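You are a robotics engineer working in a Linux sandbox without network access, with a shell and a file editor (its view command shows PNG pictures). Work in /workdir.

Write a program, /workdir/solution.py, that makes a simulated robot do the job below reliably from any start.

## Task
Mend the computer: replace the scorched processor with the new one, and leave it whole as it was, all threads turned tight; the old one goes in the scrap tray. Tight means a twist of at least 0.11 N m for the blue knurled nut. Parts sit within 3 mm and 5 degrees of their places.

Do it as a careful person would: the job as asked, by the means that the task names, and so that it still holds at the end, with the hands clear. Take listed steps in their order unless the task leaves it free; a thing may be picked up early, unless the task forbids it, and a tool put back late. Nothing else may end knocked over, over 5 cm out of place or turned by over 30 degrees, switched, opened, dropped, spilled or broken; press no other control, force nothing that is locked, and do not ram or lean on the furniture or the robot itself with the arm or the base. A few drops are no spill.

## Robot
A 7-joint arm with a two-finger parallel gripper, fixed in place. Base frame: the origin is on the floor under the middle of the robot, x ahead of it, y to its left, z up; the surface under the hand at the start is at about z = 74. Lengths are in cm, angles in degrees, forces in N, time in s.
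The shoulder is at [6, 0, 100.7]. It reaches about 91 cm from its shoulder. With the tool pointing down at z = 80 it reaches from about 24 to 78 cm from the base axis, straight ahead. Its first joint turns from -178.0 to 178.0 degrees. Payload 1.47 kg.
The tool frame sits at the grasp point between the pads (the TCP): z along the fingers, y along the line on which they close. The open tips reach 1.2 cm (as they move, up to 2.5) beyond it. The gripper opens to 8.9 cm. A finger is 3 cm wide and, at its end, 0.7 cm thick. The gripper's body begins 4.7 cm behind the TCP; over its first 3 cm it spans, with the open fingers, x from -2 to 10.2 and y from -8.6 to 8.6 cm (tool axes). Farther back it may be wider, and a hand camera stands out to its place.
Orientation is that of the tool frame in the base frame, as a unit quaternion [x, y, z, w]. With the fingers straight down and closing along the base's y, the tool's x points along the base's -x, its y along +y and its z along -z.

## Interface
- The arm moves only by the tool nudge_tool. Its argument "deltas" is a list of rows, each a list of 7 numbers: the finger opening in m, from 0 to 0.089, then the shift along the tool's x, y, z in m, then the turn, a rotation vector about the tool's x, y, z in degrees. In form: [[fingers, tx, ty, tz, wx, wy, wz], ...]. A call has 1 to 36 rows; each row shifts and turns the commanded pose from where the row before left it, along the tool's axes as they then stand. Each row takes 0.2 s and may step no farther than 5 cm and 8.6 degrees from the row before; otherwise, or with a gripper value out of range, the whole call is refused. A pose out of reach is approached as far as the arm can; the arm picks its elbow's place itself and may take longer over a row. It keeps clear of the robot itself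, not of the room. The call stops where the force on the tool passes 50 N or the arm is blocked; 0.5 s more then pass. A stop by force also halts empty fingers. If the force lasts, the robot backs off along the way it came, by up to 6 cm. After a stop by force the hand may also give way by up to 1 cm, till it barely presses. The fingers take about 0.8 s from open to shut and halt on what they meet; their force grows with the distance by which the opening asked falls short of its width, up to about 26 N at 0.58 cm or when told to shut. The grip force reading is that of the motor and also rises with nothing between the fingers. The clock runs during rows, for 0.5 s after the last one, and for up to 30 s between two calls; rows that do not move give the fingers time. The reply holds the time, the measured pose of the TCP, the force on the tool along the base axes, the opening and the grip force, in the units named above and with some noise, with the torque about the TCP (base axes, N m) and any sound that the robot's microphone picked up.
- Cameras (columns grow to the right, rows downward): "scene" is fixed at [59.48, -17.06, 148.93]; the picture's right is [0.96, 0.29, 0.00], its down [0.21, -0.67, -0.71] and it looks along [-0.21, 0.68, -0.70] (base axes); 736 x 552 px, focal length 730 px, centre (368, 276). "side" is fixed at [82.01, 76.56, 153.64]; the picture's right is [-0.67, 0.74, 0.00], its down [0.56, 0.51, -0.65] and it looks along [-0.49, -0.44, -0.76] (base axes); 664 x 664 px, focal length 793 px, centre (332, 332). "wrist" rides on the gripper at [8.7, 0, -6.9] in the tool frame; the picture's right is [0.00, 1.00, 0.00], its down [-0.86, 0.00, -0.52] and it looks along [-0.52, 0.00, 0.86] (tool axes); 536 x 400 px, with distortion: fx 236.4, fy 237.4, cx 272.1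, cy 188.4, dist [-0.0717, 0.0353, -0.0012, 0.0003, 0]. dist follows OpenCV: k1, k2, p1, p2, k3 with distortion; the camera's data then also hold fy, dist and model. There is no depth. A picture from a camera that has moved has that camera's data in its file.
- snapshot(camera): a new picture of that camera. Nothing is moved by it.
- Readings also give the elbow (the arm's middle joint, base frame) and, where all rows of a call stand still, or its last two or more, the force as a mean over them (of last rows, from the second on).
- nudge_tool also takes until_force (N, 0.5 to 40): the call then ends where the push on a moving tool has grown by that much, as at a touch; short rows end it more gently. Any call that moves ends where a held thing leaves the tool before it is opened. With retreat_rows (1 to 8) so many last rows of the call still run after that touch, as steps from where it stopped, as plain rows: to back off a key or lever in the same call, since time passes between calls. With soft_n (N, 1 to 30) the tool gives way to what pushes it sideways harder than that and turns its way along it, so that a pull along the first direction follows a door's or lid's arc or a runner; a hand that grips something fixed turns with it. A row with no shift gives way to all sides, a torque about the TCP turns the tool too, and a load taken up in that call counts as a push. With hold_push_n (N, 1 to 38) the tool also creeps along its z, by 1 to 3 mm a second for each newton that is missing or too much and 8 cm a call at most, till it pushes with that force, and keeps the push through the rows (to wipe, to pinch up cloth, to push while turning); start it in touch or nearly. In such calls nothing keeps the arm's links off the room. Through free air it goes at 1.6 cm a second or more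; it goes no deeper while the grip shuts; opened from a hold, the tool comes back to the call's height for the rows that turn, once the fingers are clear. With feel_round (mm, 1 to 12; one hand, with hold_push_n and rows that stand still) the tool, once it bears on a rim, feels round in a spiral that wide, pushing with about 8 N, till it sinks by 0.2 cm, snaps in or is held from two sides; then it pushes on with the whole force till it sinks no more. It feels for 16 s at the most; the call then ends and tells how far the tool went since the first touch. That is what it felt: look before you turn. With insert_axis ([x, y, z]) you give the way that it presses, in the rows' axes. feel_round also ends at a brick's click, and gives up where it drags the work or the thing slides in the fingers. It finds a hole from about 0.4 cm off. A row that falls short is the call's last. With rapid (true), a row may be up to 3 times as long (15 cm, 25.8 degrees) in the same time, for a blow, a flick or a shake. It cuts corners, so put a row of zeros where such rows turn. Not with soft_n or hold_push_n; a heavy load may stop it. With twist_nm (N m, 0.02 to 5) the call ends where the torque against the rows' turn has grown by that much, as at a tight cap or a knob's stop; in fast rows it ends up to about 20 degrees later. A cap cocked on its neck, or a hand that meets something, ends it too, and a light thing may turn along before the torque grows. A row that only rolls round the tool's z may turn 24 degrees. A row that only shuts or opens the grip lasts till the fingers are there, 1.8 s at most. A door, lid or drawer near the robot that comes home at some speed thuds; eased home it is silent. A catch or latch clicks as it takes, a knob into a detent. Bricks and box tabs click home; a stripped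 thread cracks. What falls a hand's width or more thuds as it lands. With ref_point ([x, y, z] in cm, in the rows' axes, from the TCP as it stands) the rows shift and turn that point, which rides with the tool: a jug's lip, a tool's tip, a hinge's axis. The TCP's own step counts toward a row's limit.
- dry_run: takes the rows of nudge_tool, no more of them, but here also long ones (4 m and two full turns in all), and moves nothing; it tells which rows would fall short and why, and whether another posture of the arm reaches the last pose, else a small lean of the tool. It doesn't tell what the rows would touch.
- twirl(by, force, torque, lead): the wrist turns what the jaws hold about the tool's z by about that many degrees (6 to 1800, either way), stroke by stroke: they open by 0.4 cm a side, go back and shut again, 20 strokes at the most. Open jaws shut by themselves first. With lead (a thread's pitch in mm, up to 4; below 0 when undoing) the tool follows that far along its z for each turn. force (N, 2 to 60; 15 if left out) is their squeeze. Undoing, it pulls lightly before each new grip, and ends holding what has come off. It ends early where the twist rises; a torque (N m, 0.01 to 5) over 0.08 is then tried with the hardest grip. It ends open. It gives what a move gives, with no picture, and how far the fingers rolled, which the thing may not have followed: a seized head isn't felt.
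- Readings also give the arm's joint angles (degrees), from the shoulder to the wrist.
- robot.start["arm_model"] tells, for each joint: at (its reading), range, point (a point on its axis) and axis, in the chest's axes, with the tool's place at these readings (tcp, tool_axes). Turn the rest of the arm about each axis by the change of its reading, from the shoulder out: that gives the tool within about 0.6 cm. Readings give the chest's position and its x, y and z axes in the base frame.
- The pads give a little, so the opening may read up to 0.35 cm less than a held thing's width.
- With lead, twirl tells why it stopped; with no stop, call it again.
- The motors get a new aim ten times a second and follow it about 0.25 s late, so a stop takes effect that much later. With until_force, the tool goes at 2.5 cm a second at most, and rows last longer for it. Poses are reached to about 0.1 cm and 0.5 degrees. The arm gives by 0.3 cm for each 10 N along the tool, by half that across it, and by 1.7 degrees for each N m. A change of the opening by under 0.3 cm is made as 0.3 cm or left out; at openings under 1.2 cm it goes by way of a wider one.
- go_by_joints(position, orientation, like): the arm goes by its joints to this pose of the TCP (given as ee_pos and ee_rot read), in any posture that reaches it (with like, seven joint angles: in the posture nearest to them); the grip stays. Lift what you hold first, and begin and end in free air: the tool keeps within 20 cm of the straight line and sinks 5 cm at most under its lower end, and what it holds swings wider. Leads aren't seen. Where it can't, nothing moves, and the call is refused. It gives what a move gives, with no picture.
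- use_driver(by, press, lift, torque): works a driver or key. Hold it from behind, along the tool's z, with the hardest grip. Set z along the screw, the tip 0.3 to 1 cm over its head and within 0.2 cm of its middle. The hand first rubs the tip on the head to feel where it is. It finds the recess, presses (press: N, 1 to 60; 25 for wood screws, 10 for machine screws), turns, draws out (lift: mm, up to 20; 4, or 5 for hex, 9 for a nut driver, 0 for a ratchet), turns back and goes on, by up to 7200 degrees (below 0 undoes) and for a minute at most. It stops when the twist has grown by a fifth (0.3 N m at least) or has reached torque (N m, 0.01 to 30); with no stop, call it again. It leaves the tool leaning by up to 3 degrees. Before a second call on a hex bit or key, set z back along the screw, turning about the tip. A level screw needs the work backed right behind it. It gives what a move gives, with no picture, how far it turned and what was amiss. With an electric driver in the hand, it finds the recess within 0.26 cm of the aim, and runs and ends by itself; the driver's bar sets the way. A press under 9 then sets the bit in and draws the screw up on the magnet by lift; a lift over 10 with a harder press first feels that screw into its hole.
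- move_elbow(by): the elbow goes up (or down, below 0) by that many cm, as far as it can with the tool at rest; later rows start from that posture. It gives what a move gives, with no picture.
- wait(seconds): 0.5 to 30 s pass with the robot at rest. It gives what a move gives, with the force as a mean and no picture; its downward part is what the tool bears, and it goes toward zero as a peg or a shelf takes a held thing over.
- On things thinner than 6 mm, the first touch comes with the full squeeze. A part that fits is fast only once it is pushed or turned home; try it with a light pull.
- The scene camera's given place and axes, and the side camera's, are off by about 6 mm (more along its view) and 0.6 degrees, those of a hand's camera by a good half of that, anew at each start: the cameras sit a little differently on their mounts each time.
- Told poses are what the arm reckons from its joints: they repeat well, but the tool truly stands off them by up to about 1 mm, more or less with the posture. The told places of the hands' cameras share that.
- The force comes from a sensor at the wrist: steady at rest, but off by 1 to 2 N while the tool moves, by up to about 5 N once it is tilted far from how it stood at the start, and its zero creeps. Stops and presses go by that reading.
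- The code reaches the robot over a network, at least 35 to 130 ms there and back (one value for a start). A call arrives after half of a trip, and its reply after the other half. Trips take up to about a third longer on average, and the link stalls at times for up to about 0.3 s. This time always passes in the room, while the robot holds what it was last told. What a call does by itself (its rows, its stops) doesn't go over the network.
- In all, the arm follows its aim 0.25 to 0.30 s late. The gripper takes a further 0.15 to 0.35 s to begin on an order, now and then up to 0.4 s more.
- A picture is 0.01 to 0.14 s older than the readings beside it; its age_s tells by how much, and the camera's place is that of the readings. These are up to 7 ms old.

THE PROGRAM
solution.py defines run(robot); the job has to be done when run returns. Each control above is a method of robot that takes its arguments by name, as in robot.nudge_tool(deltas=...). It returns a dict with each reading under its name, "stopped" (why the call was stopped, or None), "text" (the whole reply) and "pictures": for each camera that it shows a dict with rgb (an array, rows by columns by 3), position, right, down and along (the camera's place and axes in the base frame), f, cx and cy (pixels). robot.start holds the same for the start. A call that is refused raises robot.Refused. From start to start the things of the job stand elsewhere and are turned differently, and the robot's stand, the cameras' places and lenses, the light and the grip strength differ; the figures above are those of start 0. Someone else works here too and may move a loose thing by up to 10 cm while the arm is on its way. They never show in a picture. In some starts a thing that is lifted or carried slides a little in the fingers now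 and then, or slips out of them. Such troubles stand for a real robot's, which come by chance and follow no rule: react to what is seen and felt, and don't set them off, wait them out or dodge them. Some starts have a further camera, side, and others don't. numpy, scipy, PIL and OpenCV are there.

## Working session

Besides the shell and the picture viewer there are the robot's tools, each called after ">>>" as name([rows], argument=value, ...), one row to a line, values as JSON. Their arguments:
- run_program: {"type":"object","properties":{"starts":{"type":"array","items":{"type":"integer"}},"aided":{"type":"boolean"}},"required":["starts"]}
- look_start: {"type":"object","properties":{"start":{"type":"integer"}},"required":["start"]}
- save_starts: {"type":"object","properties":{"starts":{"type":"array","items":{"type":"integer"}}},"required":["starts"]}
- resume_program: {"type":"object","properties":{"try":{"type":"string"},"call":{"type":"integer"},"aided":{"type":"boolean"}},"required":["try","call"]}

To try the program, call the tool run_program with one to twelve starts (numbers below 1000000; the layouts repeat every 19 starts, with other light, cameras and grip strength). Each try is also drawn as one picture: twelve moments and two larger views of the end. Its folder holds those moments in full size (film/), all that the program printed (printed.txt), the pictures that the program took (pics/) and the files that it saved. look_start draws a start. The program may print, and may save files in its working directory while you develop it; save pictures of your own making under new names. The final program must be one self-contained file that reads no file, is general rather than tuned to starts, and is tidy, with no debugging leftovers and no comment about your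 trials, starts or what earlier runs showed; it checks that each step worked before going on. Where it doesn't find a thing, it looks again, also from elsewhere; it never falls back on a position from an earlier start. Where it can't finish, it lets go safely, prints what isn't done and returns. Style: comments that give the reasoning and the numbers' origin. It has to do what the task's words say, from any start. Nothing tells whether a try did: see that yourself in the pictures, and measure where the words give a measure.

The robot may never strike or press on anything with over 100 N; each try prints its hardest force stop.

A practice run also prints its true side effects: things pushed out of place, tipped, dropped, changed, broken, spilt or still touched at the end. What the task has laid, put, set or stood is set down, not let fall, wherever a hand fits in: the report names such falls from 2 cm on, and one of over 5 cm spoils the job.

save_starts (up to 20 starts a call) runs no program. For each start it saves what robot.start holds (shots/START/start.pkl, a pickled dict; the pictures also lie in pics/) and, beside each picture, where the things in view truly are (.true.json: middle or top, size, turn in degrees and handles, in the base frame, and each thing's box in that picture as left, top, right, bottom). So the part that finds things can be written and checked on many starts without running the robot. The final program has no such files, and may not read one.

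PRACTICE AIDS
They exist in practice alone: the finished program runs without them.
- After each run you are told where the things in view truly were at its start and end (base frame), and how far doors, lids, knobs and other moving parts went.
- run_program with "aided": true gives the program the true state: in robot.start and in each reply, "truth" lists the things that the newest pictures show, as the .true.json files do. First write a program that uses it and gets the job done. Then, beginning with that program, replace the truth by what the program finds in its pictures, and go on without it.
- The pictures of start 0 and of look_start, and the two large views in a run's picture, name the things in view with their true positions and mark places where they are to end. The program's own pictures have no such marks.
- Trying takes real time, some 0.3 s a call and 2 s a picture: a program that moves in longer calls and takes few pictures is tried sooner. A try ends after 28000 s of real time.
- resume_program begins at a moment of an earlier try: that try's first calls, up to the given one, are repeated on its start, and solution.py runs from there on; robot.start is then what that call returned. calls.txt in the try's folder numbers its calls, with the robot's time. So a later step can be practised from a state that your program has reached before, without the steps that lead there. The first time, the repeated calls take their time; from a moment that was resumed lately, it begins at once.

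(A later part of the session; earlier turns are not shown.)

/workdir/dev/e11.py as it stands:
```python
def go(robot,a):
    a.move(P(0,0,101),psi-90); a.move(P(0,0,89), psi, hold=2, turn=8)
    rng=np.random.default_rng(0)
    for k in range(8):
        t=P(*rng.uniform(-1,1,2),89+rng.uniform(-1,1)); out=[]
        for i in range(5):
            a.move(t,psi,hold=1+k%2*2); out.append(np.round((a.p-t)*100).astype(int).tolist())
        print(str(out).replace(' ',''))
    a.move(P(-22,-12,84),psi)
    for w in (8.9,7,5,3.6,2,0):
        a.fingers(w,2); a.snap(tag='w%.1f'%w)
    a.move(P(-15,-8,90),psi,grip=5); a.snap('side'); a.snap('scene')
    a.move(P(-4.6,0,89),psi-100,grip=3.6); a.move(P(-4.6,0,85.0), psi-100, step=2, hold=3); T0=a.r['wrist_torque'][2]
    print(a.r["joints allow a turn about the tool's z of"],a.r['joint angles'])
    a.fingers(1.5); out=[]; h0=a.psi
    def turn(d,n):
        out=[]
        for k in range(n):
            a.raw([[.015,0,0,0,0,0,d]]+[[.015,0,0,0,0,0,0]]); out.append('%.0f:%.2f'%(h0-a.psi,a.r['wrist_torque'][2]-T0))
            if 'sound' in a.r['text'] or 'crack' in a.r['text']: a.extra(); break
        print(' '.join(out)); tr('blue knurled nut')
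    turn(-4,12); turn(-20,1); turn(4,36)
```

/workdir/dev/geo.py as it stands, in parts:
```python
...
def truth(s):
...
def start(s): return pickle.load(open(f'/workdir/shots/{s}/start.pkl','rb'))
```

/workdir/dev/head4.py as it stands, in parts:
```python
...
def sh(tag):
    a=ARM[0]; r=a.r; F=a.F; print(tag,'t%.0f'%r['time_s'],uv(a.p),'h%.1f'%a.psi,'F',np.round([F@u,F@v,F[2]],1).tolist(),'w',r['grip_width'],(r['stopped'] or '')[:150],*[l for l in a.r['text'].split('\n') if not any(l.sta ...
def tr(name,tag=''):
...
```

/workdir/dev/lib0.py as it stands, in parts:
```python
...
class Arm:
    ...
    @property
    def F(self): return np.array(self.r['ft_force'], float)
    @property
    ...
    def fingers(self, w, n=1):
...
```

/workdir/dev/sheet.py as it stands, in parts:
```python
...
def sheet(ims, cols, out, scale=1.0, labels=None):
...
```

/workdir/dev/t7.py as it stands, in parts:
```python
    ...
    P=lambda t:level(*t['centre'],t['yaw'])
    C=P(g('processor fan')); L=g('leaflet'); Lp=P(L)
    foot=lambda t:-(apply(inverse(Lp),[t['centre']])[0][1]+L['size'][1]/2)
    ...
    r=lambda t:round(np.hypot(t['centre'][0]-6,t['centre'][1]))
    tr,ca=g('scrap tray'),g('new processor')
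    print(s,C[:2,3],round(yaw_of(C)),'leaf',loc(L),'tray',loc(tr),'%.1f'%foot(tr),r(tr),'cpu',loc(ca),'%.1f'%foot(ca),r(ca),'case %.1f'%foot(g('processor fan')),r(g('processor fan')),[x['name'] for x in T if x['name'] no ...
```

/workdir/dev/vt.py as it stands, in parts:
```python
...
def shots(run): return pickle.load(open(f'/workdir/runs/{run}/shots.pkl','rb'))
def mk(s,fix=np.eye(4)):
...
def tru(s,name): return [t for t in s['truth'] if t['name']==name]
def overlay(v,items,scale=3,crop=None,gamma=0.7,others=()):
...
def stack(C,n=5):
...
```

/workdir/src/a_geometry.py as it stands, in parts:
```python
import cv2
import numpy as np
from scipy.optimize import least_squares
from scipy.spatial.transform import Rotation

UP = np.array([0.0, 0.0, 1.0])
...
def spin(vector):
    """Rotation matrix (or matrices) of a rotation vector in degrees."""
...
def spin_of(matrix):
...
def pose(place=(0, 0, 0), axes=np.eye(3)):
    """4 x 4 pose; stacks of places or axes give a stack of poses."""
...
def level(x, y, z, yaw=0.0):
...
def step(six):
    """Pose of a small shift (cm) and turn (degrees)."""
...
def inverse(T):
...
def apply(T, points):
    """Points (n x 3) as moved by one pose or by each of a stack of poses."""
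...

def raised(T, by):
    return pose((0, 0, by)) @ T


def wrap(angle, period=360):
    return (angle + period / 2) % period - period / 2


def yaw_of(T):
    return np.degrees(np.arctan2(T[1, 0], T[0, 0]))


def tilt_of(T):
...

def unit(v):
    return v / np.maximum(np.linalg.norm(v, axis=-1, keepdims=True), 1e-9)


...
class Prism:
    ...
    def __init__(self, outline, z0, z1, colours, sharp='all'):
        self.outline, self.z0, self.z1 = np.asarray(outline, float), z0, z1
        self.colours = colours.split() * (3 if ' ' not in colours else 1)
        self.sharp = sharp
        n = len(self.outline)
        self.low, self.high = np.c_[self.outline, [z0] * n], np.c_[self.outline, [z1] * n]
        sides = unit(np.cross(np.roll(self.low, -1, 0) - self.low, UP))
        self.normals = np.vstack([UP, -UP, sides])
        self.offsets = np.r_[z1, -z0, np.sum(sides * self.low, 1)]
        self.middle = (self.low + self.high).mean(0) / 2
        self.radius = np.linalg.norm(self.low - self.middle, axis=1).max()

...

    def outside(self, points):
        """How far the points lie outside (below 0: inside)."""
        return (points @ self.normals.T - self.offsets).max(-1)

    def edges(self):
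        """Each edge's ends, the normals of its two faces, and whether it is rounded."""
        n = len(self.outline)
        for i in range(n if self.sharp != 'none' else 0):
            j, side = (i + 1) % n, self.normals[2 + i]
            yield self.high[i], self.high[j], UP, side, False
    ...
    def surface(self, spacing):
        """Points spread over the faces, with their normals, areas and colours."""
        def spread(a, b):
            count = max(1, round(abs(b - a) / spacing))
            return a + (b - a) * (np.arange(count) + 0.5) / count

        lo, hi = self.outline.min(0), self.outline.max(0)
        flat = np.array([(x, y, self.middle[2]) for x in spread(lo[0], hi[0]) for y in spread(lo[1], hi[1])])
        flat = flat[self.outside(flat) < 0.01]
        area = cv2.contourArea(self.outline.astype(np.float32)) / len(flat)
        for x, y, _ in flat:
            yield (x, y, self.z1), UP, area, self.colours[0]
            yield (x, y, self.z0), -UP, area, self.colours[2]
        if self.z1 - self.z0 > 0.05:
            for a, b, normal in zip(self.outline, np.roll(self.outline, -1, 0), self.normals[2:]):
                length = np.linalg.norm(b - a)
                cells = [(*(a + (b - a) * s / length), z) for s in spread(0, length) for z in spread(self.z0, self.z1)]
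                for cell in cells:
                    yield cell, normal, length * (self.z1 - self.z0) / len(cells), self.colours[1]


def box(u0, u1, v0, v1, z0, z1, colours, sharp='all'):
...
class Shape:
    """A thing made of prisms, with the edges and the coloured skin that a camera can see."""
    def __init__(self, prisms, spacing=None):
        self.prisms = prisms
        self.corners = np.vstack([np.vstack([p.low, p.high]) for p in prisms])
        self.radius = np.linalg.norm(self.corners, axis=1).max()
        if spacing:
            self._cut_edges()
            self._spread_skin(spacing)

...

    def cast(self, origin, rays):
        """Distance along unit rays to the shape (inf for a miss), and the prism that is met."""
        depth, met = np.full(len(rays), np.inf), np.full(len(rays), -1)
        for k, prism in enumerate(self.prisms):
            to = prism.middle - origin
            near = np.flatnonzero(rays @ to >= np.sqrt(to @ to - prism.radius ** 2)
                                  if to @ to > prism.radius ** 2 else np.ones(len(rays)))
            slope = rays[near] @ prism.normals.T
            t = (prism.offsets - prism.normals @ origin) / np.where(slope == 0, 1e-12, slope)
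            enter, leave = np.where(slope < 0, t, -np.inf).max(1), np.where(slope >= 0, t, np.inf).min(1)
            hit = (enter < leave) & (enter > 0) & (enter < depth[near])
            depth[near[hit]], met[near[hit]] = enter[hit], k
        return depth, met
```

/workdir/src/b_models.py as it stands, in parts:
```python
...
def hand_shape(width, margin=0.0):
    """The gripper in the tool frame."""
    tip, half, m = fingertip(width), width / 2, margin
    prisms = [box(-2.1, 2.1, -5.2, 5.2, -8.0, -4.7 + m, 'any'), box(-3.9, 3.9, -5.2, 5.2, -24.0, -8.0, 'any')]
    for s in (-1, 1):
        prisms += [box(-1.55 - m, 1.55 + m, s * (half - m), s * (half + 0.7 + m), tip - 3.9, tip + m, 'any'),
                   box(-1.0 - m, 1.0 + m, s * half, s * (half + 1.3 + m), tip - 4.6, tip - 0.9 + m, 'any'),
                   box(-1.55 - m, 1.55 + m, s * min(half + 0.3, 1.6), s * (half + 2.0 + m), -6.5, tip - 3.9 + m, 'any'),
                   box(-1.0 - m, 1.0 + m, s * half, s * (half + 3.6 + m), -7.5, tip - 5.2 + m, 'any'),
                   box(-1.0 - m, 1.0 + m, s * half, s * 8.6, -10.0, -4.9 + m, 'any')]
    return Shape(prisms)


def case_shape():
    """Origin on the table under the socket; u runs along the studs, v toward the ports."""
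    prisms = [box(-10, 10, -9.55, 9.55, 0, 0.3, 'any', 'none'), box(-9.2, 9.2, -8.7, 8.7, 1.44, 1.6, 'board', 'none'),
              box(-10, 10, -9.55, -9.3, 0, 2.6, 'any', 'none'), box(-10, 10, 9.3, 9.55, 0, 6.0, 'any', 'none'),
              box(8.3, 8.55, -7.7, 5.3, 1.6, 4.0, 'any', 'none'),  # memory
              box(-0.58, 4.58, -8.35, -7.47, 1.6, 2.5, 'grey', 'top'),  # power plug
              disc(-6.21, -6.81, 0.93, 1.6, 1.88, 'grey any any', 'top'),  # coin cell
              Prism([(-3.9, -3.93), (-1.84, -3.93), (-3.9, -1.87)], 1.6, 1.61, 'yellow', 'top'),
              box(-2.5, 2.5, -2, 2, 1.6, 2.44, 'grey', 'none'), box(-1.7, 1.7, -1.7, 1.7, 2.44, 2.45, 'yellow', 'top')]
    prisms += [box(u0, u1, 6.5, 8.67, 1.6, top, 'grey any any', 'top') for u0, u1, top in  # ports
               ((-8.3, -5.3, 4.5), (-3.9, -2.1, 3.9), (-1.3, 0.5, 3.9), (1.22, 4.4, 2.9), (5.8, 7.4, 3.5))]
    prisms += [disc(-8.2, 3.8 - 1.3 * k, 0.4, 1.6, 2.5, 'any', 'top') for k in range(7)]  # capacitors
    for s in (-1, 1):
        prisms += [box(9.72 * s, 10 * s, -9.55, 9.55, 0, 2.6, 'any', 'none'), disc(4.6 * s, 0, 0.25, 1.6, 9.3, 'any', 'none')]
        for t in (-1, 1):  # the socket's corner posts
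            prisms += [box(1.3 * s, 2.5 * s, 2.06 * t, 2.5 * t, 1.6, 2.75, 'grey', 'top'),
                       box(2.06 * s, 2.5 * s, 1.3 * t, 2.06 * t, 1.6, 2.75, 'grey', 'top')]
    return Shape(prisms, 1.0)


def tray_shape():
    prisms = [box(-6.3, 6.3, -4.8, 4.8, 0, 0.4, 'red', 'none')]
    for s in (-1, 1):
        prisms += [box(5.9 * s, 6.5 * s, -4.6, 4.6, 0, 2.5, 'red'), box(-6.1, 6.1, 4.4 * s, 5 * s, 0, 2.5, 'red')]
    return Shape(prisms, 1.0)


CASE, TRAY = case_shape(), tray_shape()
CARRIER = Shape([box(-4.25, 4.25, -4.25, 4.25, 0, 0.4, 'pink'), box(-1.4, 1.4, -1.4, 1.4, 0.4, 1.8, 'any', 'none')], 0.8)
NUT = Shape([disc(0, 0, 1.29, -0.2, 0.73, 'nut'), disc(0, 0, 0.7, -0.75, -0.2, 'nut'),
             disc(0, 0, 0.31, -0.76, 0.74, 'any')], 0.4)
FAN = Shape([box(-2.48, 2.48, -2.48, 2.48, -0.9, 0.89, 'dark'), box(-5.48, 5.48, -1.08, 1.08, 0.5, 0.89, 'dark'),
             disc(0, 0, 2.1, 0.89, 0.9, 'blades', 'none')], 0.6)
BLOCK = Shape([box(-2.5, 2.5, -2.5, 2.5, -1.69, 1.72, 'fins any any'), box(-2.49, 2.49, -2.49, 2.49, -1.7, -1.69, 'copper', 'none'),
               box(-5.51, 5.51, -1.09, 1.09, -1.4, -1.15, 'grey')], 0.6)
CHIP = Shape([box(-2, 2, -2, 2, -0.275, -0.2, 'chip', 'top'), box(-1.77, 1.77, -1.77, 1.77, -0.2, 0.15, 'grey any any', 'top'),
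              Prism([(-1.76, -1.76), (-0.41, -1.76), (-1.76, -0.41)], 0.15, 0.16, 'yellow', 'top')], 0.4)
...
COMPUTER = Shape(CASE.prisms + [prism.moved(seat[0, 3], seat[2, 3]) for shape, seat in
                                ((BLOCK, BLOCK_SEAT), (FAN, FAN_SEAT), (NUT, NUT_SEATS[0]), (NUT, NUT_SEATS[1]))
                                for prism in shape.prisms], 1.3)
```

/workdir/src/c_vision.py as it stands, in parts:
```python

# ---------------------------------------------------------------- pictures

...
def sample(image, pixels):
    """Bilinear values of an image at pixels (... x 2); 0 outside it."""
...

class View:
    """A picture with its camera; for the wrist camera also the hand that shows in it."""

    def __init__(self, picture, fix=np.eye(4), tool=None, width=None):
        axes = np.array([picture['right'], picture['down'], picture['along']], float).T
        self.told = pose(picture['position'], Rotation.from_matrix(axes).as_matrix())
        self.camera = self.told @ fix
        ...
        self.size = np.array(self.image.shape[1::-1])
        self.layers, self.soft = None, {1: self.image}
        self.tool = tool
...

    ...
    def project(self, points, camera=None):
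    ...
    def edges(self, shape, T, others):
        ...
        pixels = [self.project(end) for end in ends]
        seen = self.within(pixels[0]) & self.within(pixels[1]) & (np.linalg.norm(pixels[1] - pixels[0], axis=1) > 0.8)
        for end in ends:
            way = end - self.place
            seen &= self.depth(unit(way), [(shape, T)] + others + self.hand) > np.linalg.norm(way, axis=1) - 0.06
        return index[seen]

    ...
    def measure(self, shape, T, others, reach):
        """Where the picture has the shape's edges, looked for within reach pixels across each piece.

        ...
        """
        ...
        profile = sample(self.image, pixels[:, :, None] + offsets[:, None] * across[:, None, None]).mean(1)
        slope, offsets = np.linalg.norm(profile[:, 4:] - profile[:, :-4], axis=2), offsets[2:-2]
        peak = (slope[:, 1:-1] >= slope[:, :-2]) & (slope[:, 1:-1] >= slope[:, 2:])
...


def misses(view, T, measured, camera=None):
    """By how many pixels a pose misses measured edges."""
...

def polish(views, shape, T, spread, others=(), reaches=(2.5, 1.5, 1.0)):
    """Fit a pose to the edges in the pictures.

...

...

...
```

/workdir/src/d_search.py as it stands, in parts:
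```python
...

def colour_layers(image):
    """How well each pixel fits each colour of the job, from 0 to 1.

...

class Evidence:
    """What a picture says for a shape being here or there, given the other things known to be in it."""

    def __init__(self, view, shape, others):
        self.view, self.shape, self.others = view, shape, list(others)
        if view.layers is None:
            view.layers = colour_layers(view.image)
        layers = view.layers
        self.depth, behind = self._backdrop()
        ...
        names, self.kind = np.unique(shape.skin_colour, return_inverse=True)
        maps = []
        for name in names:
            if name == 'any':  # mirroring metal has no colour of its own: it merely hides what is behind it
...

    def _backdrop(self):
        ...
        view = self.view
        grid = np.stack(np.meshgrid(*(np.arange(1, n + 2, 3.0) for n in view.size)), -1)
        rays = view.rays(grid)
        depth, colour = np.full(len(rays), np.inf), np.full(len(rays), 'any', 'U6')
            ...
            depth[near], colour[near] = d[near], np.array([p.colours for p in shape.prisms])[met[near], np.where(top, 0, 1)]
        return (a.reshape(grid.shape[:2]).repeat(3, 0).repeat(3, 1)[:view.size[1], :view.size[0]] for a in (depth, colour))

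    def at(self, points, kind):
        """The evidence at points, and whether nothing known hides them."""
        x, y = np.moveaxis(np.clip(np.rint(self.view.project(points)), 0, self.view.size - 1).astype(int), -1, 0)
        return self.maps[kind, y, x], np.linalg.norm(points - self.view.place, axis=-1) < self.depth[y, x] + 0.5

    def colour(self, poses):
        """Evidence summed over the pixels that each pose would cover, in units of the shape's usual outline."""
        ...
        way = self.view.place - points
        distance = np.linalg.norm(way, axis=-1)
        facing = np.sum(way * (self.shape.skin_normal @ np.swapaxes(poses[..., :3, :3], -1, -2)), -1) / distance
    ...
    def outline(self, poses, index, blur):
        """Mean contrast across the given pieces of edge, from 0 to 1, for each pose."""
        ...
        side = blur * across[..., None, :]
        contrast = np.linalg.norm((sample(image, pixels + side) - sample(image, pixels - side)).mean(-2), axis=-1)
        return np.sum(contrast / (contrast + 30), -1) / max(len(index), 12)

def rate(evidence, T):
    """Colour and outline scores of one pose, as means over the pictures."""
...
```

```bash
cd /workdir; python3 - <<'E'
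s=open('src/a_geometry.py').read()
s=s.replace('''def yaw_of(T):
    return np.degrees(np.arctan2(T[1, 0], T[0, 0]))
''','''def yaw_of(T):
    return np.degrees(np.arctan2(T[..., 1, 0], T[..., 0, 0]))
''')
s=s.replace('''def raised(T, by):
    return pose((0, 0, by)) @ T
''','''def raised(T, by):
    return pose((0, 0, by)) @ T


def freedom(T, spread, axes=np.eye(3)):
    """The six steps by which T may be off: spread gives shifts along and turns about the axes."""
    return np.diag(spread) @ np.kron(np.eye(2), axes.T @ T[:3, :3])
''')
s=s.replace('''def unit(v):
    return v / np.maximum(np.linalg.norm(v, axis=-1, keepdims=True), 1e-9)
''','''def length(v):
    return np.linalg.norm(v, axis=-1)


def unit(v):
    return v / np.maximum(length(v), 1e-9)[..., None]


def grid(us, vs):
    return np.stack(np.meshgrid(us, vs), -1).reshape(-1, 2)
''')
s=s.replace('''                length = np.linalg.norm(b - a)
                cells = [(*(a + (b - a) * s / length), z) for s in spread(0, length) for z in spread(self.z0, self.z1)]
                for cell in cells:
                    yield cell, normal, length * (self.z1 - self.z0) / len(cells), self.colours[1]
''','''                side = length(b - a)
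                cells = [(*(a + (b - a) * s / side), z) for s in spread(0, side) for z in spread(self.z0, self.z1)]
                for cell in cells:
                    yield cell, normal, side * (self.z1 - self.z0) / len(cells), self.colours[1]

    def shell(self, spacing):
        """Points all over the prism, its edges and corners too."""
        ring = np.vstack([np.linspace(a, b, int(np.ceil(length(b - a) / spacing)), endpoint=False)
                          for a, b in zip(self.outline, np.roll(self.outline, -1, 0))])
        heights = np.linspace(self.z0, self.z1, int(np.ceil((self.z1 - self.z0) / spacing)) + 1)
        return [(x, y, z) for z in heights for x, y in ring] + [at for at, normal, _, _ in self.surface(spacing) if normal[2]]
''')
s=s.replace('''    def cast(self, origin, rays):''','''    def outside(self, points):
        return np.min([prism.outside(points) for prism in self.prisms], 0)

    def shell(self):
        """Points all over the shape; on small prisms they lie too close for a stud to pass between them."""
        points = np.vstack([prism.shell(0.6 if prism.radius < 6 else 1.5) for prism in self.prisms])
        return points[self.outside(points) > -0.02]

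    def cast(self, origin, rays):''')
import re
s=s.replace("np.linalg.norm(self.low - self.middle, axis=1)","length(self.low - self.middle)").replace("np.linalg.norm(self.corners, axis=1)","length(self.corners)").replace("np.linalg.norm(b - a)","length(b - a)")
s=s.replace("import cv2\n","from functools import lru_cache\n\nimport cv2\n",1)
open('src/a_geometry.py','w').write(s)

s=open('src/b_models.py').read()
s=s.replace('''    prisms = [box(-2.1, 2.1, -5.2, 5.2, -8.0, -4.7 + m, 'any'), box(-3.9, 3.9, -5.2, 5.2, -24.0, -8.0, 'any')]
''','''    prisms = [box(-2.1, 2.1, -5.2, 5.2, -8.0, -4.7 + m, 'any'), box(-3.9, 3.9, -5.2, 5.2, -24.0, -8.0, 'any')]
''')
s=s.replace("s * half, s * 8.6, -10.0","s * half, s * (half + 4.2), -10.0")
s=s.replace('''def case_shape():''','''@lru_cache(None)
def hand_points(width):
    """Points all over the gripper, and over the camera on its bracket."""
    return Shape(hand_shape(width).prisms + [box(3.9, 11.0, -1.6, 1.6, -11.0, -6.1, 'any')]).shell()


def case_shape():''')
open('src/b_models.py','w').write(s)

s=open('src/c_vision.py').read()
i=s.index('def polish(')
s=s[:i]+'''def polish(views, shape, T, steps, others, q=np.zeros(6), reaches=(1.5, 1.0)):
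    """Fit a pose to the edges in the pictures, from T moved by q times the steps by which it may be off.

    Gives the pose and the share of the edges in view that lie within 0.7 pixels of it.
    """
    for reach in reaches:
        measured = [view.measure(shape, T @ step(q @ steps), others, reach) for view in views]
        weight = np.concatenate([m[3] for m in measured])

        def miss(q):
            return np.concatenate([misses(view, T @ step(q @ steps), m) for view, m in zip(views, measured)])

        for _ in range(4):  # Gauss-Newton; an edge is good to about half a pixel, and one far off counts little
            r = miss(q)
            J = np.array([miss(q + 0.01 * e) - r for e in np.eye(6)]).T / 0.01
            w = weight / 0.5 ** 2 / (1 + (r / (0.4 * reach)) ** 2)
            q = q - np.linalg.solve(J.T * w @ J + np.eye(6), J.T * w @ r + q)
    return T @ step(q @ steps), np.sum((np.abs(miss(q)) < 0.7) * (weight > 0.1)) / max(len(weight), 12)


def calibrate(views, shape, seen_at, height=None):
    """How the wrist camera truly sits on its mount, and where a level shape stands.

    seen_at is the shape's pose as each picture alone has it. Turning the hand between the pictures tells
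    the mount from the shape's place, save in height; a height that was felt settles that too.
    """
    measured = [view.measure(shape, T, [], 1.0) for view, T in zip(views, seen_at)]

    def errors(x):
        edges = [misses(view, level(*x[6:]), m, view.told @ step(x[:6])) * np.sqrt(m[3]) for view, m in zip(views, measured)]
        felt = [] if height is None else [(x[8] - height) / 0.003]
        return np.concatenate(edges + [x[:6] / 0.4, felt])  # the mount is off by about 0.4 cm and 0.4 degrees

    x = least_squares(errors, np.r_[np.zeros(6), seen_at[0][:3, 3], yaw_of(seen_at[0])]).x
    return step(x[:6]), level(*x[6:])
'''
s=s.replace("np.linalg.norm(pixels[1] - pixels[0], axis=1)","length(pixels[1] - pixels[0])").replace("np.linalg.norm(way, axis=1)","length(way)").replace("np.linalg.norm(profile[:, 4:] - profile[:, :-4], axis=2)","length(profile[:, 4:] - profile[:, :-4])")
s=s.replace("self.layers, self.soft = None, {1: self.image}","self.layers, self.soft = colour_layers(self.image), {1: self.image}")
d=open('src/d_search.py').read()
a=d.index('def colour_layers'); b=d.index('class Evidence')
cl=d[a:b]; d=d[:a]+d[b:]
s=s.replace('class View:',cl+'class View:')
open('src/c_vision.py','w').write(s)

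d=d.replace('''        if view.layers is None:
            view.layers = colour_layers(view.image)
''','')
d=d.replace("        maps = []\n","        self.share = np.bincount(self.kind, shape.skin_area) * (names != 'any')\n        maps = []\n")
d=d.replace('''        grid = np.stack(np.meshgrid(*(np.arange(1, n + 2, 3.0) for n in view.size)), -1)
        rays = view.rays(grid)''','''        columns, rows = (np.arange(1, n + 2, 3.0) for n in view.size)
        rays = view.rays(grid(columns, rows))''').replace("a.reshape(grid.shape[:2])","a.reshape(len(rows), -1)")
d=d.replace("np.linalg.norm(points - self.view.place, axis=-1)","length(points - self.view.place)").replace("np.linalg.norm(way, axis=-1)","length(way)").replace("np.linalg.norm((sample(image, pixels + side) - sample(image, pixels - side)).mean(-2), axis=-1)","length((sample(image, pixels + side) - sample(image, pixels - side)).mean(-2))")
i=d.index('def rate(')
d=d[:i]+'''class Fit:
    """A pose for a shape, found round T, and how well the pictures bear it out."""

    def __init__(self, evidence, T, steps):
        shape, others = evidence[0].shape, evidence[0].others
        self.pose, self.share = polish([e.view for e in evidence], shape, T, steps, others, climb(evidence, T, steps))
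        self.colour = np.mean([e.colour(self.pose[None]) for e in evidence])
        self.outline = np.mean([e.outline(self.pose[None], e.view.edges(shape, self.pose, others), 1) for e in evidence])
        self.score = self.colour + 1.5 * self.outline


def climb(evidence, T, steps, rounds=9, count=120):
    """Search round a pose by drawing poses and closing in on the best; colour leads at first, edges at the end.

    Gives the multiples of the steps that lead to it.
    """
    rng = np.random.default_rng(0)
    mean, scatter = np.zeros(6), np.eye(6)
    for k in range(rounds):
        if k % 3 == 0:
            index = [e.view.edges(e.shape, T @ step(mean @ steps), e.others) for e in evidence]
        q = mean + rng.standard_normal((count, 6)) @ np.linalg.cholesky(scatter).T
        q[0] = mean
        poses = T @ step(q @ steps)
        blur = 2 if k < rounds // 2 else 1
        score = sum(e.colour(poses) + 1.5 * e.outline(poses, i, blur) for e, i in zip(evidence, index)) / len(evidence)
        best = q[np.argsort(0.003 * np.sum(q[:, steps.any(1)] ** 2, 1) - score)[:count // 8]]
        scatter = 0.3 * scatter + 0.56 * (best - mean).T @ (best - mean) / len(best)
        mean = best.mean(0)
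    return mean


def likely_places(evidence, places, count):
    """The few of many places round which the shape's colours gather best, whichever way it is turned."""
    shape = evidence[0].shape
    core = min(np.ptp(shape.corners, axis=0)[:2]) / 2
    angles = np.radians(np.arange(0, 360, 45))
    ring = np.c_[np.cos(angles), np.sin(angles), 0 * angles]
    inner, outer = np.vstack([0.3 * core * ring[::2], 0.75 * core * ring]), (1.5 * core + 0.5) * ring
    score = 0
    for e in evidence:
        for offsets, weight in ((inner, 1), (outer, -0.6)):
            values, seen = e.at(places[:, None] + offsets, slice(None))
            score = score + weight * np.mean(np.tensordot(e.share, np.maximum(values, 0), 1) * seen, 1)
    chosen = []
    for _ in range(count):
        chosen.append(places[np.argmax(score)])
        score[length((places - chosen[-1])[:, :2]) < max(core, 1.5)] = -np.inf
    return chosen


def hunt(evidence, places, turns, spread, candidates=4, keep=6):
    """Fits of a shape anywhere among the places and at any of the turns (poses about the origin), best first."""
    rng = np.random.default_rng(0)
    tries = np.repeat(turns, max(1, 600 // len(turns)), 0)
    poses = np.concatenate([pose(place) @ step(rng.standard_normal((len(tries), 6)) * spread) @ tries
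                            for place in likely_places(evidence, places, candidates)])
    score = sum(np.concatenate([e.colour(some) for some in np.array_split(poses, 8)]) for e in evidence)
    fits = []
    for _ in range(keep):  # each start differs from the others by 2 cm or 40 degrees
        T = poses[np.argmax(score)]
        score[(length(poses[:, :3, 3] - T[:3, 3]) < 2) & (length(spin_of(T[:3, :3].T @ poses[:, :3, :3])) < 40)] = -np.inf
        fits.append(Fit(evidence, T, freedom(T, spread)))
    return sorted(fits, key=lambda fit: -fit.score)
'''
open('src/d_search.py','w').write(d)
E
cd dev; cat > t5.py <<'E'
from vt import *
import time,geo
g=np.array([(x,y,76.5) for x in np.arange(-30,90,1.5) for y in np.arange(-85,85,1.5) if 20<np.hypot(x,y)<85])
turns=np.array([level(0,0,-2.5,y) for y in range(0,360,10)])
def rep(R,t,per,n=2): return [(np.round(f.pose[:2,3]-t['centre'][:2],1).tolist(),round(wrap(yaw_of(f.pose)-t['yaw'],per)),np.round([f.colour,f.outline,f.share],2).tolist()) for f in R[:n]]
for s in range(19):
    st=geo.start(s); T=geo.truth(s); G=lambda n:[x for x in T if x['name']==n and 'centre' in x][0]; t0=time.time()
    v=View(st['pictures']['scene'])
    R=hunt([Evidence(v,COMPUTER,[])],g,turns,[1,1,0.3,0,0,4]); C=R[0].pose
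    o=[(COMPUTER,C)]
    print(s,rep(R,G('processor fan'),360),end=' ')
    for sh,n,per in ((TRAY,'scrap tray',180),(CARRIER,'new processor',90)):
        R=hunt([Evidence(v,sh,o)],g-(0,0,1.5),np.array([level(0,0,-1,y) for y in range(0,per,10)]),[.7,.7,0.3,0,0,4],2,3)
        print(rep(R,G(n),per,1),end=' ')
    print('%.1f'%(time.time()-t0))
E
python3 t5.py; cd ..; python3 -c "
import sys; sys.path.insert(0,'dev')
from vt import *
print(len(hand_points(5.0)),[len(s.shell()) for s in (NUT,FAN,BLOCK,CHIP)])"
```

```text
0 [([0.1, 0.7], 0, [0.13, 0.69, 0.84]), ([-0.4, 1.0], 177, [0.1, 0.37, 0.41])] 2336 [114, 598, 720, 300]Traceback (most recent call last):
  File "/workdir/dev/t5.py", line 14, in <module>
    print(rep(R,G(n),per,1),end=' ')
                ~^^^
  File "/workdir/dev/t5.py", line 7, in <lambda>
    st=geo.start(s); T=geo.truth(s); G=lambda n:[x for x in T if x['name']==n and 'centre' in x][0]; t0=time.time()
                                                ~~~~~~~~~~~~~~~~~~~~~~~~~~~~~~~~~~~~~~~~~~~~~~~~^^^
IndexError: list index out of range
```

```bash
cd /workdir/dev; sed -i "s/G=lambda n:\[x for x in T if x\['name'\]==n and 'centre' in x\]\[0\]/G=lambda n:[{'centre':x.get('top'),**x} for x in T if x['name']==n][0]/" t5.py; python3 t5.py
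```

```text
0 [([0.1, 0.7], 0, [0.13, 0.69, 0.84]), ([-0.4, 1.0], 177, [0.1, 0.37, 0.41])] [([0.1, 1.3], 0, [0.97, 0.43, 0.48])] [([0.1, 0.8], 0, [0.59, 0.69, 0.81])] 4.4
1 [([0.3, 0.3], 0, [0.11, 0.63, 0.8]), ([0.1, -0.4], -180, [0.09, 0.37, 0.43])] [([0.1, -0.5], 0, [0.86, 0.45, 0.53])] [([-0.1, -1.4], -3, [0.34, 0.64, 0.63])] 3.9
2 [([0.2, -0.8], 0, [0.1, 0.74, 0.9]), ([0.1, -0.7], 0, [0.09, 0.74, 0.91])] [([-0.0, -0.3], 0, [0.97, 0.5, 0.5])] [([0.0, -0.6], 0, [0.54, 0.71, 0.62])] 4.0
3 [([0.4, 0.5], 0, [0.17, 0.73, 0.92]), ([0.4, 0.6], -179, [0.12, 0.45, 0.56])] [([0.7, 0.5], 0, [0.86, 0.55, 0.5])] [([0.6, 0.2], 1, [0.77, 0.78, 0.83])] 3.9
4 [([-0.3, -1.3], 1, [0.08, 0.56, 0.68]), ([-0.4, -1.1], -179, [0.06, 0.39, 0.51])] [([-0.1, -0.7], 1, [0.83, 0.46, 0.48])] [([-0.6, -0.9], 1, [0.51, 0.69, 0.9])] 4.0
5 [([-0.2, 0.3], 0, [0.08, 0.68, 0.86]), ([0.7, 2.5], -90, [0.06, 0.43, 0.46])] [([1.1, 2.0], -1, [0.87, 0.44, 0.54])] [([-0.4, -0.1], 0, [0.11, 0.69, 0.82])] 3.9
6 [([-0.9, -0.9], -1, [0.15, 0.67, 0.85]), ([-3.1, -0.3], 89, [0.07, 0.39, 0.39])] [([0.3, -1.9], -2, [0.82, 0.51, 0.52])] [([-0.4, -0.7], 0, [0.68, 0.73, 0.83])] 4.1
7 [([0.4, 0.0], 0, [0.11, 0.63, 0.82]), ([0.5, -0.0], 0, [0.11, 0.63, 0.82])] [([2.1, -0.8], -2, [0.74, 0.46, 0.46])] [([1.4, 0.0], 0, [0.55, 0.68, 0.73])] 4.3
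8 [([0.6, -0.9], 0, [0.12, 0.63, 0.81]), ([0.4, -0.8], -180, [0.11, 0.45, 0.6])] [([2.8, -1.8], 0, [0.69, 0.44, 0.53])] [([1.0, -0.9], 0, [0.68, 0.72, 0.73])] 4.3
9 [([-0.3, 0.3], 0, [0.08, 0.69, 0.82]), ([-0.3, 0.3], 0, [0.08, 0.69, 0.83])] [([-0.7, 1.7], -1, [0.98, 0.42, 0.44])] [([-0.5, 0.8], -1, [0.43, 0.64, 0.62])] 4.1
10 [([-0.9, 0.7], 0, [0.03, 0.7, 0.86]), ([-0.9, 0.6], 0, [0.03, 0.7, 0.86])] [([-1.3, 1.3], 0, [0.66, 0.47, 0.51])] [([2.8, -4.7], 29, [-0.01, 0.41, 0.32])] 3.9
11 [([0.1, -0.5], -1, [0.08, 0.65, 0.79]), ([0.1, -0.3], 179, [0.05, 0.44, 0.53])] [([-0.1, -0.1], 0, [0.9, 0.44, 0.38])] [([0.3, -0.1], -1, [0.37, 0.7, 0.75])] 4.2
12 [([-1.6, -0.5], -1, [0.14, 0.67, 0.83]), ([-1.5, -0.6], 179, [0.11, 0.47, 0.57])] [([-0.6, -1.4], -1, [0.81, 0.53, 0.4])] [([-1.1, -0.4], 0, [0.71, 0.79, 0.82])] 4.3
13 [([1.2, -0.4], 0, [0.13, 0.66, 0.81]), ([1.2, -0.4], 0, [0.13, 0.66, 0.81])] [([3.0, -1.1], 0, [0.79, 0.47, 0.55])] [([1.6, -0.5], 0, [0.72, 0.75, 0.68])] 4.3
14 [([-0.8, -0.1], 0, [0.12, 0.67, 0.84]), ([-0.9, 0.4], -180, [0.1, 0.47, 0.59])] [([-0.7, 0.4], 2, [0.95, 0.47, 0.42])] [([-0.9, -0.2], 0, [0.54, 0.7, 0.9])] 4.4
15 [([-0.0, -0.4], 0, [0.15, 0.74, 0.92]), ([0.0, -0.4], 0, [0.14, 0.74, 0.92])] [([-0.2, 0.1], 0, [0.81, 0.55, 0.56])] [([0.0, -0.5], 1, [0.8, 0.75, 0.83])] 4.4
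16 [([0.9, -0.9], 0, [0.12, 0.68, 0.8]), ([0.9, -0.9], 0, [0.12, 0.68, 0.8])] [([1.8, -0.6], 0, [0.88, 0.45, 0.53])] [([1.1, -0.7], 0, [0.53, 0.69, 0.83])] 4.3
17 [([0.5, -0.1], 0, [0.18, 0.66, 0.74]), ([0.4, -0.1], 0, [0.18, 0.66, 0.74])] [([2.2, -1.1], 1, [0.89, 0.47, 0.48])] [([0.8, 0.0], 0, [0.71, 0.75, 0.74])] 4.3
18 [([0.8, -0.3], -1, [0.17, 0.75, 0.87]), ([1.0, -0.2], 179, [0.14, 0.55, 0.63])] [([0.9, -0.4], 1, [0.85, 0.46, 0.41])] [([1.4, 0.1], 0, [0.76, 0.77, 0.84])] 4.2
```

```bash
cd /workdir/dev; cat > t6.py <<'E'
from vt import *
import geo
ims=[]
for s in (10,5):
    st=geo.start(s); im=st['pictures']['scene']['rgb']
    v=View(st['pictures']['scene']); L=v.layers
    t=[x for x in geo.truth(s) if x['name']=='new processor'][0]
    p=v.project(apply(level(*t['centre'][:2],74.4,t['yaw']),[(3.3,3.3,0),(-3.3,3.3,0),(3.3,0,0),(-3.3,0,0)]))
    c=sample(v.image,p); l=np.log(c+10); print(s,c.round(),(l[:,0]-l[:,1]).round(2),(l[:,2]-l[:,1]).round(2))
    ims.append(im[...,::-1].copy())
D=pickle.load(open('dims.pkl','rb')); FIX=D[1] if not isinstance(D,dict) else D['FIX']
for r,s in(('008_start8',8),('008_start13',13)):
    x=[x for x in shots(r) if x['tag']=='tray'][0]; t=[t for t in tru(x,'scrap tray')][0]; c=t.get('centre',t.get('top'))
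    v=mk(x,step(FIX[s])); ims.append(overlay(v,[(TRAY,level(c[0],c[1],74,t['yaw']))],3,(0,276)))
sheet(ims,2,'../v/s.png')
E
python3 t6.py
```

```text
10 [[187. 141. 150.]
 [178. 144. 148.]
 [ 89. 127. 165.]
 [238. 252. 251.]] [ 0.27  0.2  -0.33 -0.05] [ 0.06  0.02  0.24 -0.  ]
5 [[216. 217. 218.]
 [233. 226. 224.]
 [ 10.   8.   9.]
 [115. 157. 220.]] [-0.    0.03  0.07 -0.29] [ 0.   -0.01  0.01  0.32]
```

View /workdir/v/s.png

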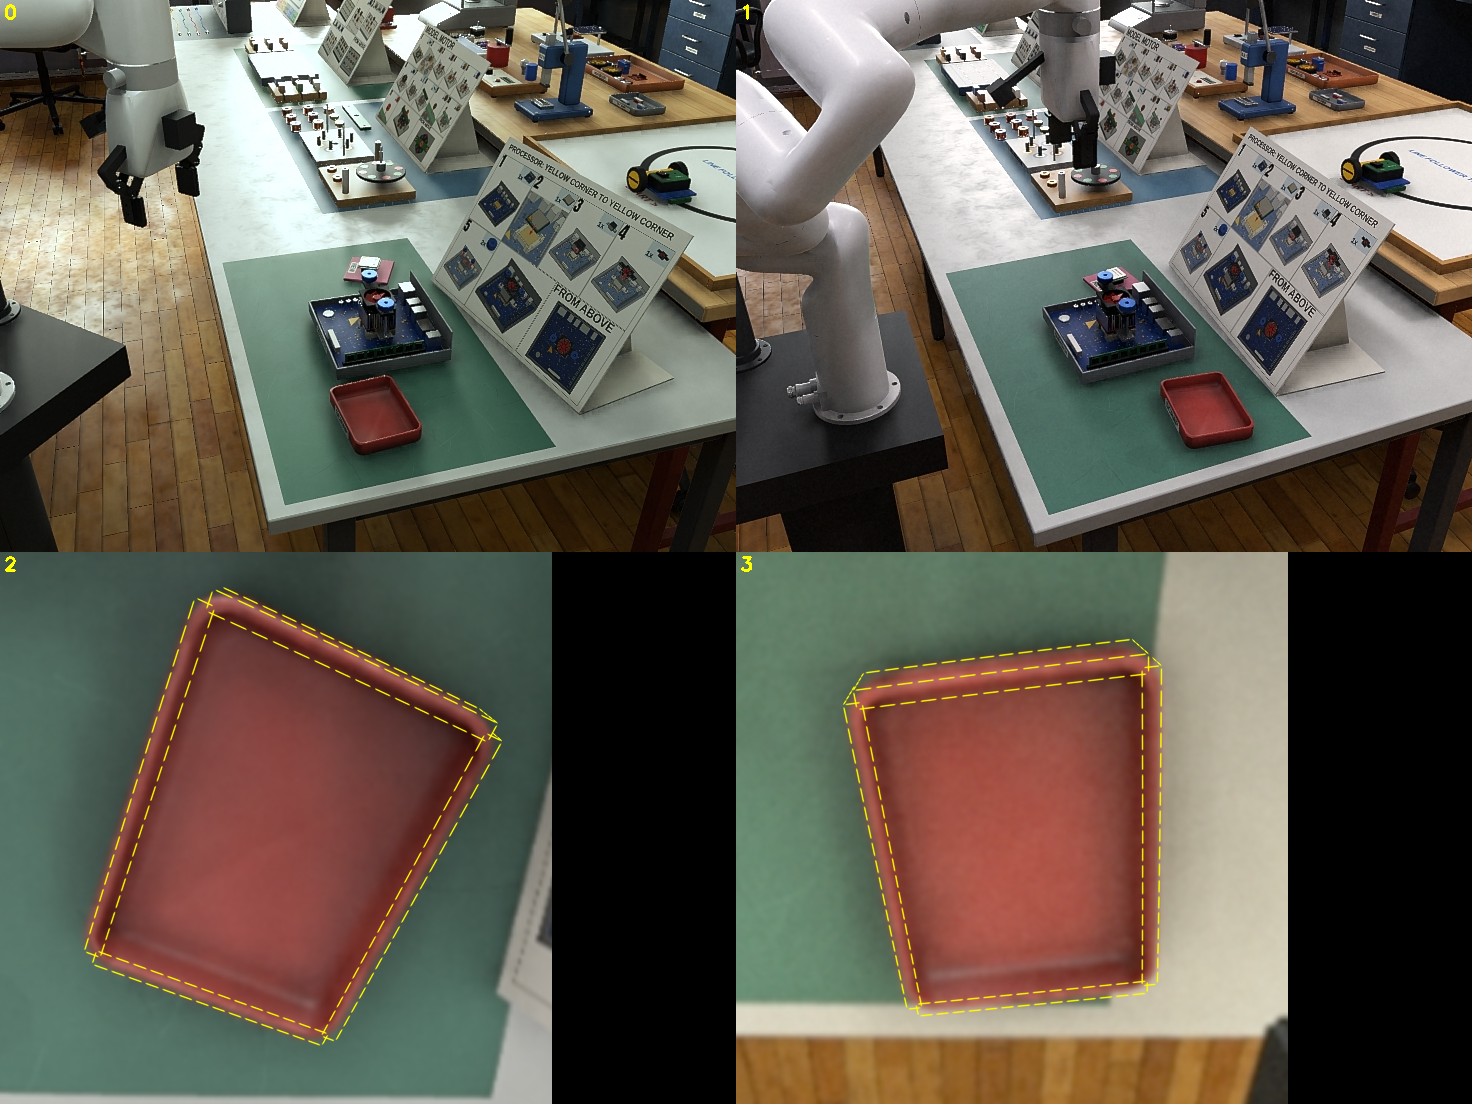

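```bash
cd /workdir; python3 - <<'E'
s=open('src/b_models.py').read()
a=s.index('def tray_shape'); b=s.index('CASE, TRAY =')
s=s[:a]+'''def tray_shape():
    """The walls taper toward the foot, so only the rim is a true edge."""
    prisms = [box(-5.9, 5.9, -4.4, 4.4, 0, 0.4, 'red', 'none')]
    for s in (-1, 1):
        prisms += [box(5.9 * s, 6.5 * s, -4.6, 4.6, 0.9, 2.5, 'red', 'top'), box(-6.1, 6.1, 4.4 * s, 5 * s, 0.9, 2.5, 'red', 'top')]
    return Shape(prisms, 1.0)


'''+s[b:]
open('src/b_models.py','w').write(s)
E
cat > src/e_arm.py <<'E'


# ---------------------------------------------------------------- the arm

class Failed(Exception):
    """A step did not work; the text says which."""


class Dropped(Exception):
    """The part has left the fingers."""


def hanging(heading, lean=(0, 0, 0)):
    """Tool axes with the fingers down and the camera toward heading, then leant by a rotation vector."""
    return spin(lean) @ spin(np.multiply.outer(heading, UP)) @ np.diag([1, -1, -1])


def attitude(T):
    """The heading and the lean of a tool pose, or of a stack of them."""
    lean = unit(np.cross(-UP, T[..., :3, 2])) * (180 - tilt_of(T))[..., None]
    return yaw_of(spin(-lean) @ T[..., :3, :3]), lean


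class Arm:
    """Moves in the base frame, made of nudge_tool's rows, and the newest readings."""

    def __init__(self, robot):
        self.robot, self.held_width = robot, None
        self._note(robot.start)
        self.asked = min(self.width, 8.89)
        model = robot.start['arm_model']
        shoulder, elbow, wrist, flange = np.array(model['point'], float)[[1, 3, 5, 6]]
        self.shoulder = shoulder + robot.start['chest position']
        self.span = length(elbow - shoulder) + length(wrist - elbow)
        self.wrist_back = (model['tcp'] - wrist) @ model['axis'][6]
        self.wrist_aside = length(np.cross(flange - wrist, model['axis'][6]))

    def _note(self, reply):
        self.pose = pose(reply['ee_pos'], Rotation.from_quat(reply['ee_rot']).as_matrix())
        self.width, self.roll, self.stopped = reply['grip_width'], reply['joint angles'][6], reply['stopped']
        self.push, self.twist = reply['ft_force'][2], reply['wrist_torque'][2]

    @property
    def z(self):
        return self.pose[2, 3]

    def bearing(self, T):
        return np.degrees(np.arctan2(T[..., 1, 3] - self.shoulder[1], T[..., 0, 3] - self.shoulder[0]))

    def turn_to(self, T):
        """The change of heading that leads to T without passing the last joint's stop, and that joint's angle there."""
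        swing = wrap(self.bearing(T) - self.bearing(self.pose))
        roll = wrap(self.roll + swing - attitude(T)[0] + attitude(self.pose)[0])
        return self.roll + swing - roll, roll

    def wrist_at(self, T):
        inward = unit((self.shoulder - T[..., :3, 3]) * (1, 1, 0))
        aside = np.einsum('...ij,...j->...i', spin(attitude(T)[1]), inward)
        return T[..., :3, 3] - self.wrist_back * T[..., :3, 2] + self.wrist_aside * aside

    def reaches(self, T):
        """Whether the arm can hold T without being stretched, folded up or at the last joint's stop (175 degrees)."""
        wrist = self.wrist_at(T)
        return ((length(wrist - self.shoulder) < self.span - 0.8) & (length((wrist - self.shoulder)[..., :2]) > 13)
                & (length(T[..., :2, 3]) > 26) & (np.abs(self.turn_to(T)[1]) < 160))

    def run(self, steps, **options):
        """Make each step (a pose seen from the one before) in one row. Tells whether all were made."""
        rows = [[self.asked / 100, *(S[:3, 3] / 100).tolist(), *spin_of(S[:3, :3]).tolist()] for S in steps]
        for k in range(0, len(rows), 36):
            self._note(self.robot.nudge_tool(deltas=rows[k:k + 36], **options))
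            if self.held_width and (self.width < self.held_width - 0.35 or 'left the tool' in (self.stopped or '')):
                self.held_width = None
                raise Dropped
            if self.stopped:
                return False
        return True

    def rest(self):
        """Stand still for two rows, which gives a sharp picture and the force as a mean."""
        self.run([np.eye(4)] * 2)

    def follow(self, poses, pace, **options):
        """Go through the poses at pace cm a row, turning by 7 degrees a row at most."""
        poses = np.array([self.pose, *poses])
        turns = Rotation.from_matrix(poses[:, :3, :3])
        cost = np.maximum(length(np.diff(poses[:, :3, 3], axis=0)) / pace, np.degrees((turns[:-1].inv() * turns[1:]).magnitude()) / 7)
        marks = np.r_[0, np.cumsum(cost + 1e-6)]
        at = np.linspace(0, marks[-1], int(np.ceil(marks[-1])) + 1)
        path = pose(np.array([np.interp(at, marks, c) for c in poses[:, :3, 3].T]).T, Slerp(marks, turns)(at).as_matrix())
        return self.run(inverse(path[:-1]) @ path[1:], **options)

    def shift(self, by, pace, **options):
        return self.follow([pose(by) @ self.pose], pace, **options)

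    def settle(self, T):
        """Get within 0.3 mm and 0.3 degrees of a pose close by.

        The joints stick by about 0.5 mm and then let go, so that correcting all of an error overshoots.
        """
        self.follow([T], 0.8)
        for _ in range(10):
            error = inverse(self.pose) @ T
            shift, turn = error[:3, 3], spin_of(error[:3, :3])
            if length((T - self.pose)[:2, 3]) < 0.03 and length(shift) < 0.08 and length(turn) < 0.3:
                return
            self.run([step(0.5 * np.r_[shift, turn])])

    def feel_along(self, by, pace=0.1):
        """Shift by so much unless something is in the way. Tells whether it got there.

        The reading is off by 2 N in motion, so a touch is taken as 3.5 N and has to come twice in a row.
        """
        goal = self.pose[:3, 3] + by
        for _ in range(4):
            before = self.pose[:3, 3]
            if self.shift(unit(by) * ((goal - before) @ unit(by)), pace, until_force=3.5):
                return True
            if length(self.pose[:3, 3] - before) < 0.15:
                break
        return False

    def lower_to(self, z, pace=0.1):
        return self.feel_along((z - self.z) * UP, pace)

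    def feel_height(self, lowest):
        """The height at which the tool begins to bear on something below it, or None."""
        self.rest()
        free = self.push
        if not self.lower_to(lowest):
            for _ in range(8):
                self.rest()
                if self.push - free > 1.5:
                    return self.z + (self.push - free) * 0.03  # the arm gives 0.3 cm for 10 N
                self.shift(-0.05 * UP, 1)
        return None

    def spin_by(self, angle, pace=24, **options):
        """Roll about the fingers' axis; above 0 is clockwise seen from above."""
        rows = max(1, int(np.ceil(abs(angle) / pace)))
        return self.run([level(0, 0, 0, angle / rows)] * rows, **options)

    def open(self, width):
        self.held_width = None
        if abs(width - self.asked) > 0.01:
            self.asked = width
            self.run([np.eye(4)])

    def shut_on(self, width):
        """Grip with the full force, which takes asking for 0.58 cm less. Tells whether a thing that wide is held."""
        self.open(width - 0.75)
        if abs(self.width - width) > 0.35:  # the fingers may begin late
            self.rest()
        self.held_width = self.width if abs(self.width - width) <= 0.35 else None
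        return self.held_width is not None


# ---------------------------------------------------------------- room to move

class Room:
    """A height map of the bench round the case, a metre square."""
    CELL, SIZE = 0.15, 667

    def __init__(self, case, views, things):
        """The mat is free ground where a picture shows it. Behind it the leaflet leans back, 1.8 up for 1 across."""
        self.table, self.corner = case[2, 3], case[:2, 3] - self.CELL * self.SIZE / 2
        cells = np.arange(self.SIZE) * self.CELL
        points = np.c_[grid(cells, cells) + self.corner, np.full(self.SIZE ** 2, self.table)]
        green = np.max([sample(view.layers['mat'].astype(np.float32), view.project(points)) for view in views], 0) > 0.4
        green = cv2.morphologyEx(np.uint8(green).reshape(self.SIZE, -1), cv2.MORPH_OPEN, np.ones((7, 7)))
        _, labels, stats, _ = cv2.connectedComponentsWithStats(green)
        if len(stats) < 2:
            raise Failed('the mat is not to be seen')
        self.mat = labels == 1 + np.argmax(stats[1:, cv2.CC_STAT_AREA])
        known = [np.argwhere(self.mat)[:, ::-1]] + [self.cell(apply(T, shape.corners)) for shape, T in things]
        beyond = cv2.fillConvexPoly(np.ones_like(green), cv2.convexHull(np.vstack(known).astype(np.int32)), 0)
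        behind = (apply(inverse(case), points)[:, 1] > 0).reshape(green.shape)
        self.ground = np.float32(self.table + behind * np.minimum(1.8 * self.CELL * cv2.distanceTransform(beyond, cv2.DIST_L2, 5), 27))
        self.furnish(things)

    def cell(self, points):
        return np.clip(np.rint((points[..., :2] - self.corner) / self.CELL), 0, self.SIZE - 1).astype(np.int32)

    def furnish(self, things):
        """Draw these things, and no others, into the map."""
        heights = np.zeros_like(self.ground)
        prisms = [apply(T, np.vstack([p.low, p.high])) for shape, T in things for p in shape.prisms]
        for corners in sorted(prisms, key=lambda c: c[:, 2].max()):
            cv2.fillConvexPoly(heights, cv2.convexHull(self.cell(corners)), float(corners[:, 2].max()))
        self.heights = {0: np.maximum(heights, self.ground)}
        return self

    def under(self, points, margin=0):
        """The greatest height within margin cm of each point."""
        if margin not in self.heights:
            size = 2 * round(margin / self.CELL) + 1
            self.heights[margin] = cv2.dilate(self.heights[0], cv2.getStructuringElement(cv2.MORPH_ELLIPSE, (size, size)))
        cell = self.cell(points)
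        return self.heights[margin][cell[..., 1], cell[..., 0]]

    def clearance(self, points, margin):
        """How far a cloud of points (or each of a stack) stays above all that is within margin cm of it."""
        return np.min(points[..., 2] - self.under(points, margin), -1)

    def on_mat(self, points):
        cell = self.cell(points)
        return self.mat[cell[..., 1], cell[..., 0]]

    def route(self, arm, goal, points, margin, low):
        """Tool poses that lead to goal and keep the points (in the tool frame) margin cm off everything.

        It begins and ends with upright legs. A low route hugs the ground and goes round what is tall,
        so that a part has not far to fall.
        """
        start, (heading, lean) = arm.pose, attitude(arm.pose)
        s = np.linspace(0, 1, 49)
        axes = hanging(heading + s * arm.turn_to(goal)[0], lean + np.outer(s, attitude(goal)[1] - lean))
        cloud = np.float32(points @ np.swapaxes(axes, 1, 2))
        a, b = start[:3, 3], goal[:3, 3]
        detours = [end + apply(spin_about, [(8, 0, 0)])[0] for end in (a, b) for spin_about in TURNS[::3]] if low else []
        best = np.inf, None
        for via in [(a + b) / 2] + detours:
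            marks = np.cumsum([0, length((via - a)[:2]) + 1e-6, length((b - via)[:2]) + 1e-6])
            along = s * marks[-1]
            track = np.c_[[np.interp(along, marks, [a[k], via[k], b[k]]) for k in (0, 1)] + [0 * s]].T
            z = margin - self.clearance(cloud + np.float32(track[:, None]), margin)
            z = np.maximum(z, np.interp(s, [0, 0.01, 0.99, 1], [a[2], 0, 0, b[2]]) if low else a[2] + s * (b[2] - a[2]))
            z = np.minimum(np.maximum.accumulate(z), np.maximum.accumulate(z[::-1])[::-1])  # no dips on the way
            z = np.max(z - 2.5 * np.abs(along[:, None] - along), 1)  # no steeper than the lagging arm follows
            track[:, 2] = z
            way = np.vstack([a, track, b])
            cost = length(np.diff(way, axis=0)) @ (1 + 0.3 * (way[1:, 2] - min(a[2], b[2])))
            cost += 100 * np.mean(~arm.reaches(pose(track, axes)))
            best = min(best, (cost, track), key=lambda pair: pair[0])
        return [*pose(best[1], axes), goal]


TURNS = np.array([level(0, 0, 0, yaw) for yaw in range(0, 360, 10)])
E
sed -i 's/from scipy.spatial.transform import Rotation/from scipy.spatial.transform import Rotation, Slerp/' src/a_geometry.py
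```

```text
(no output)
```

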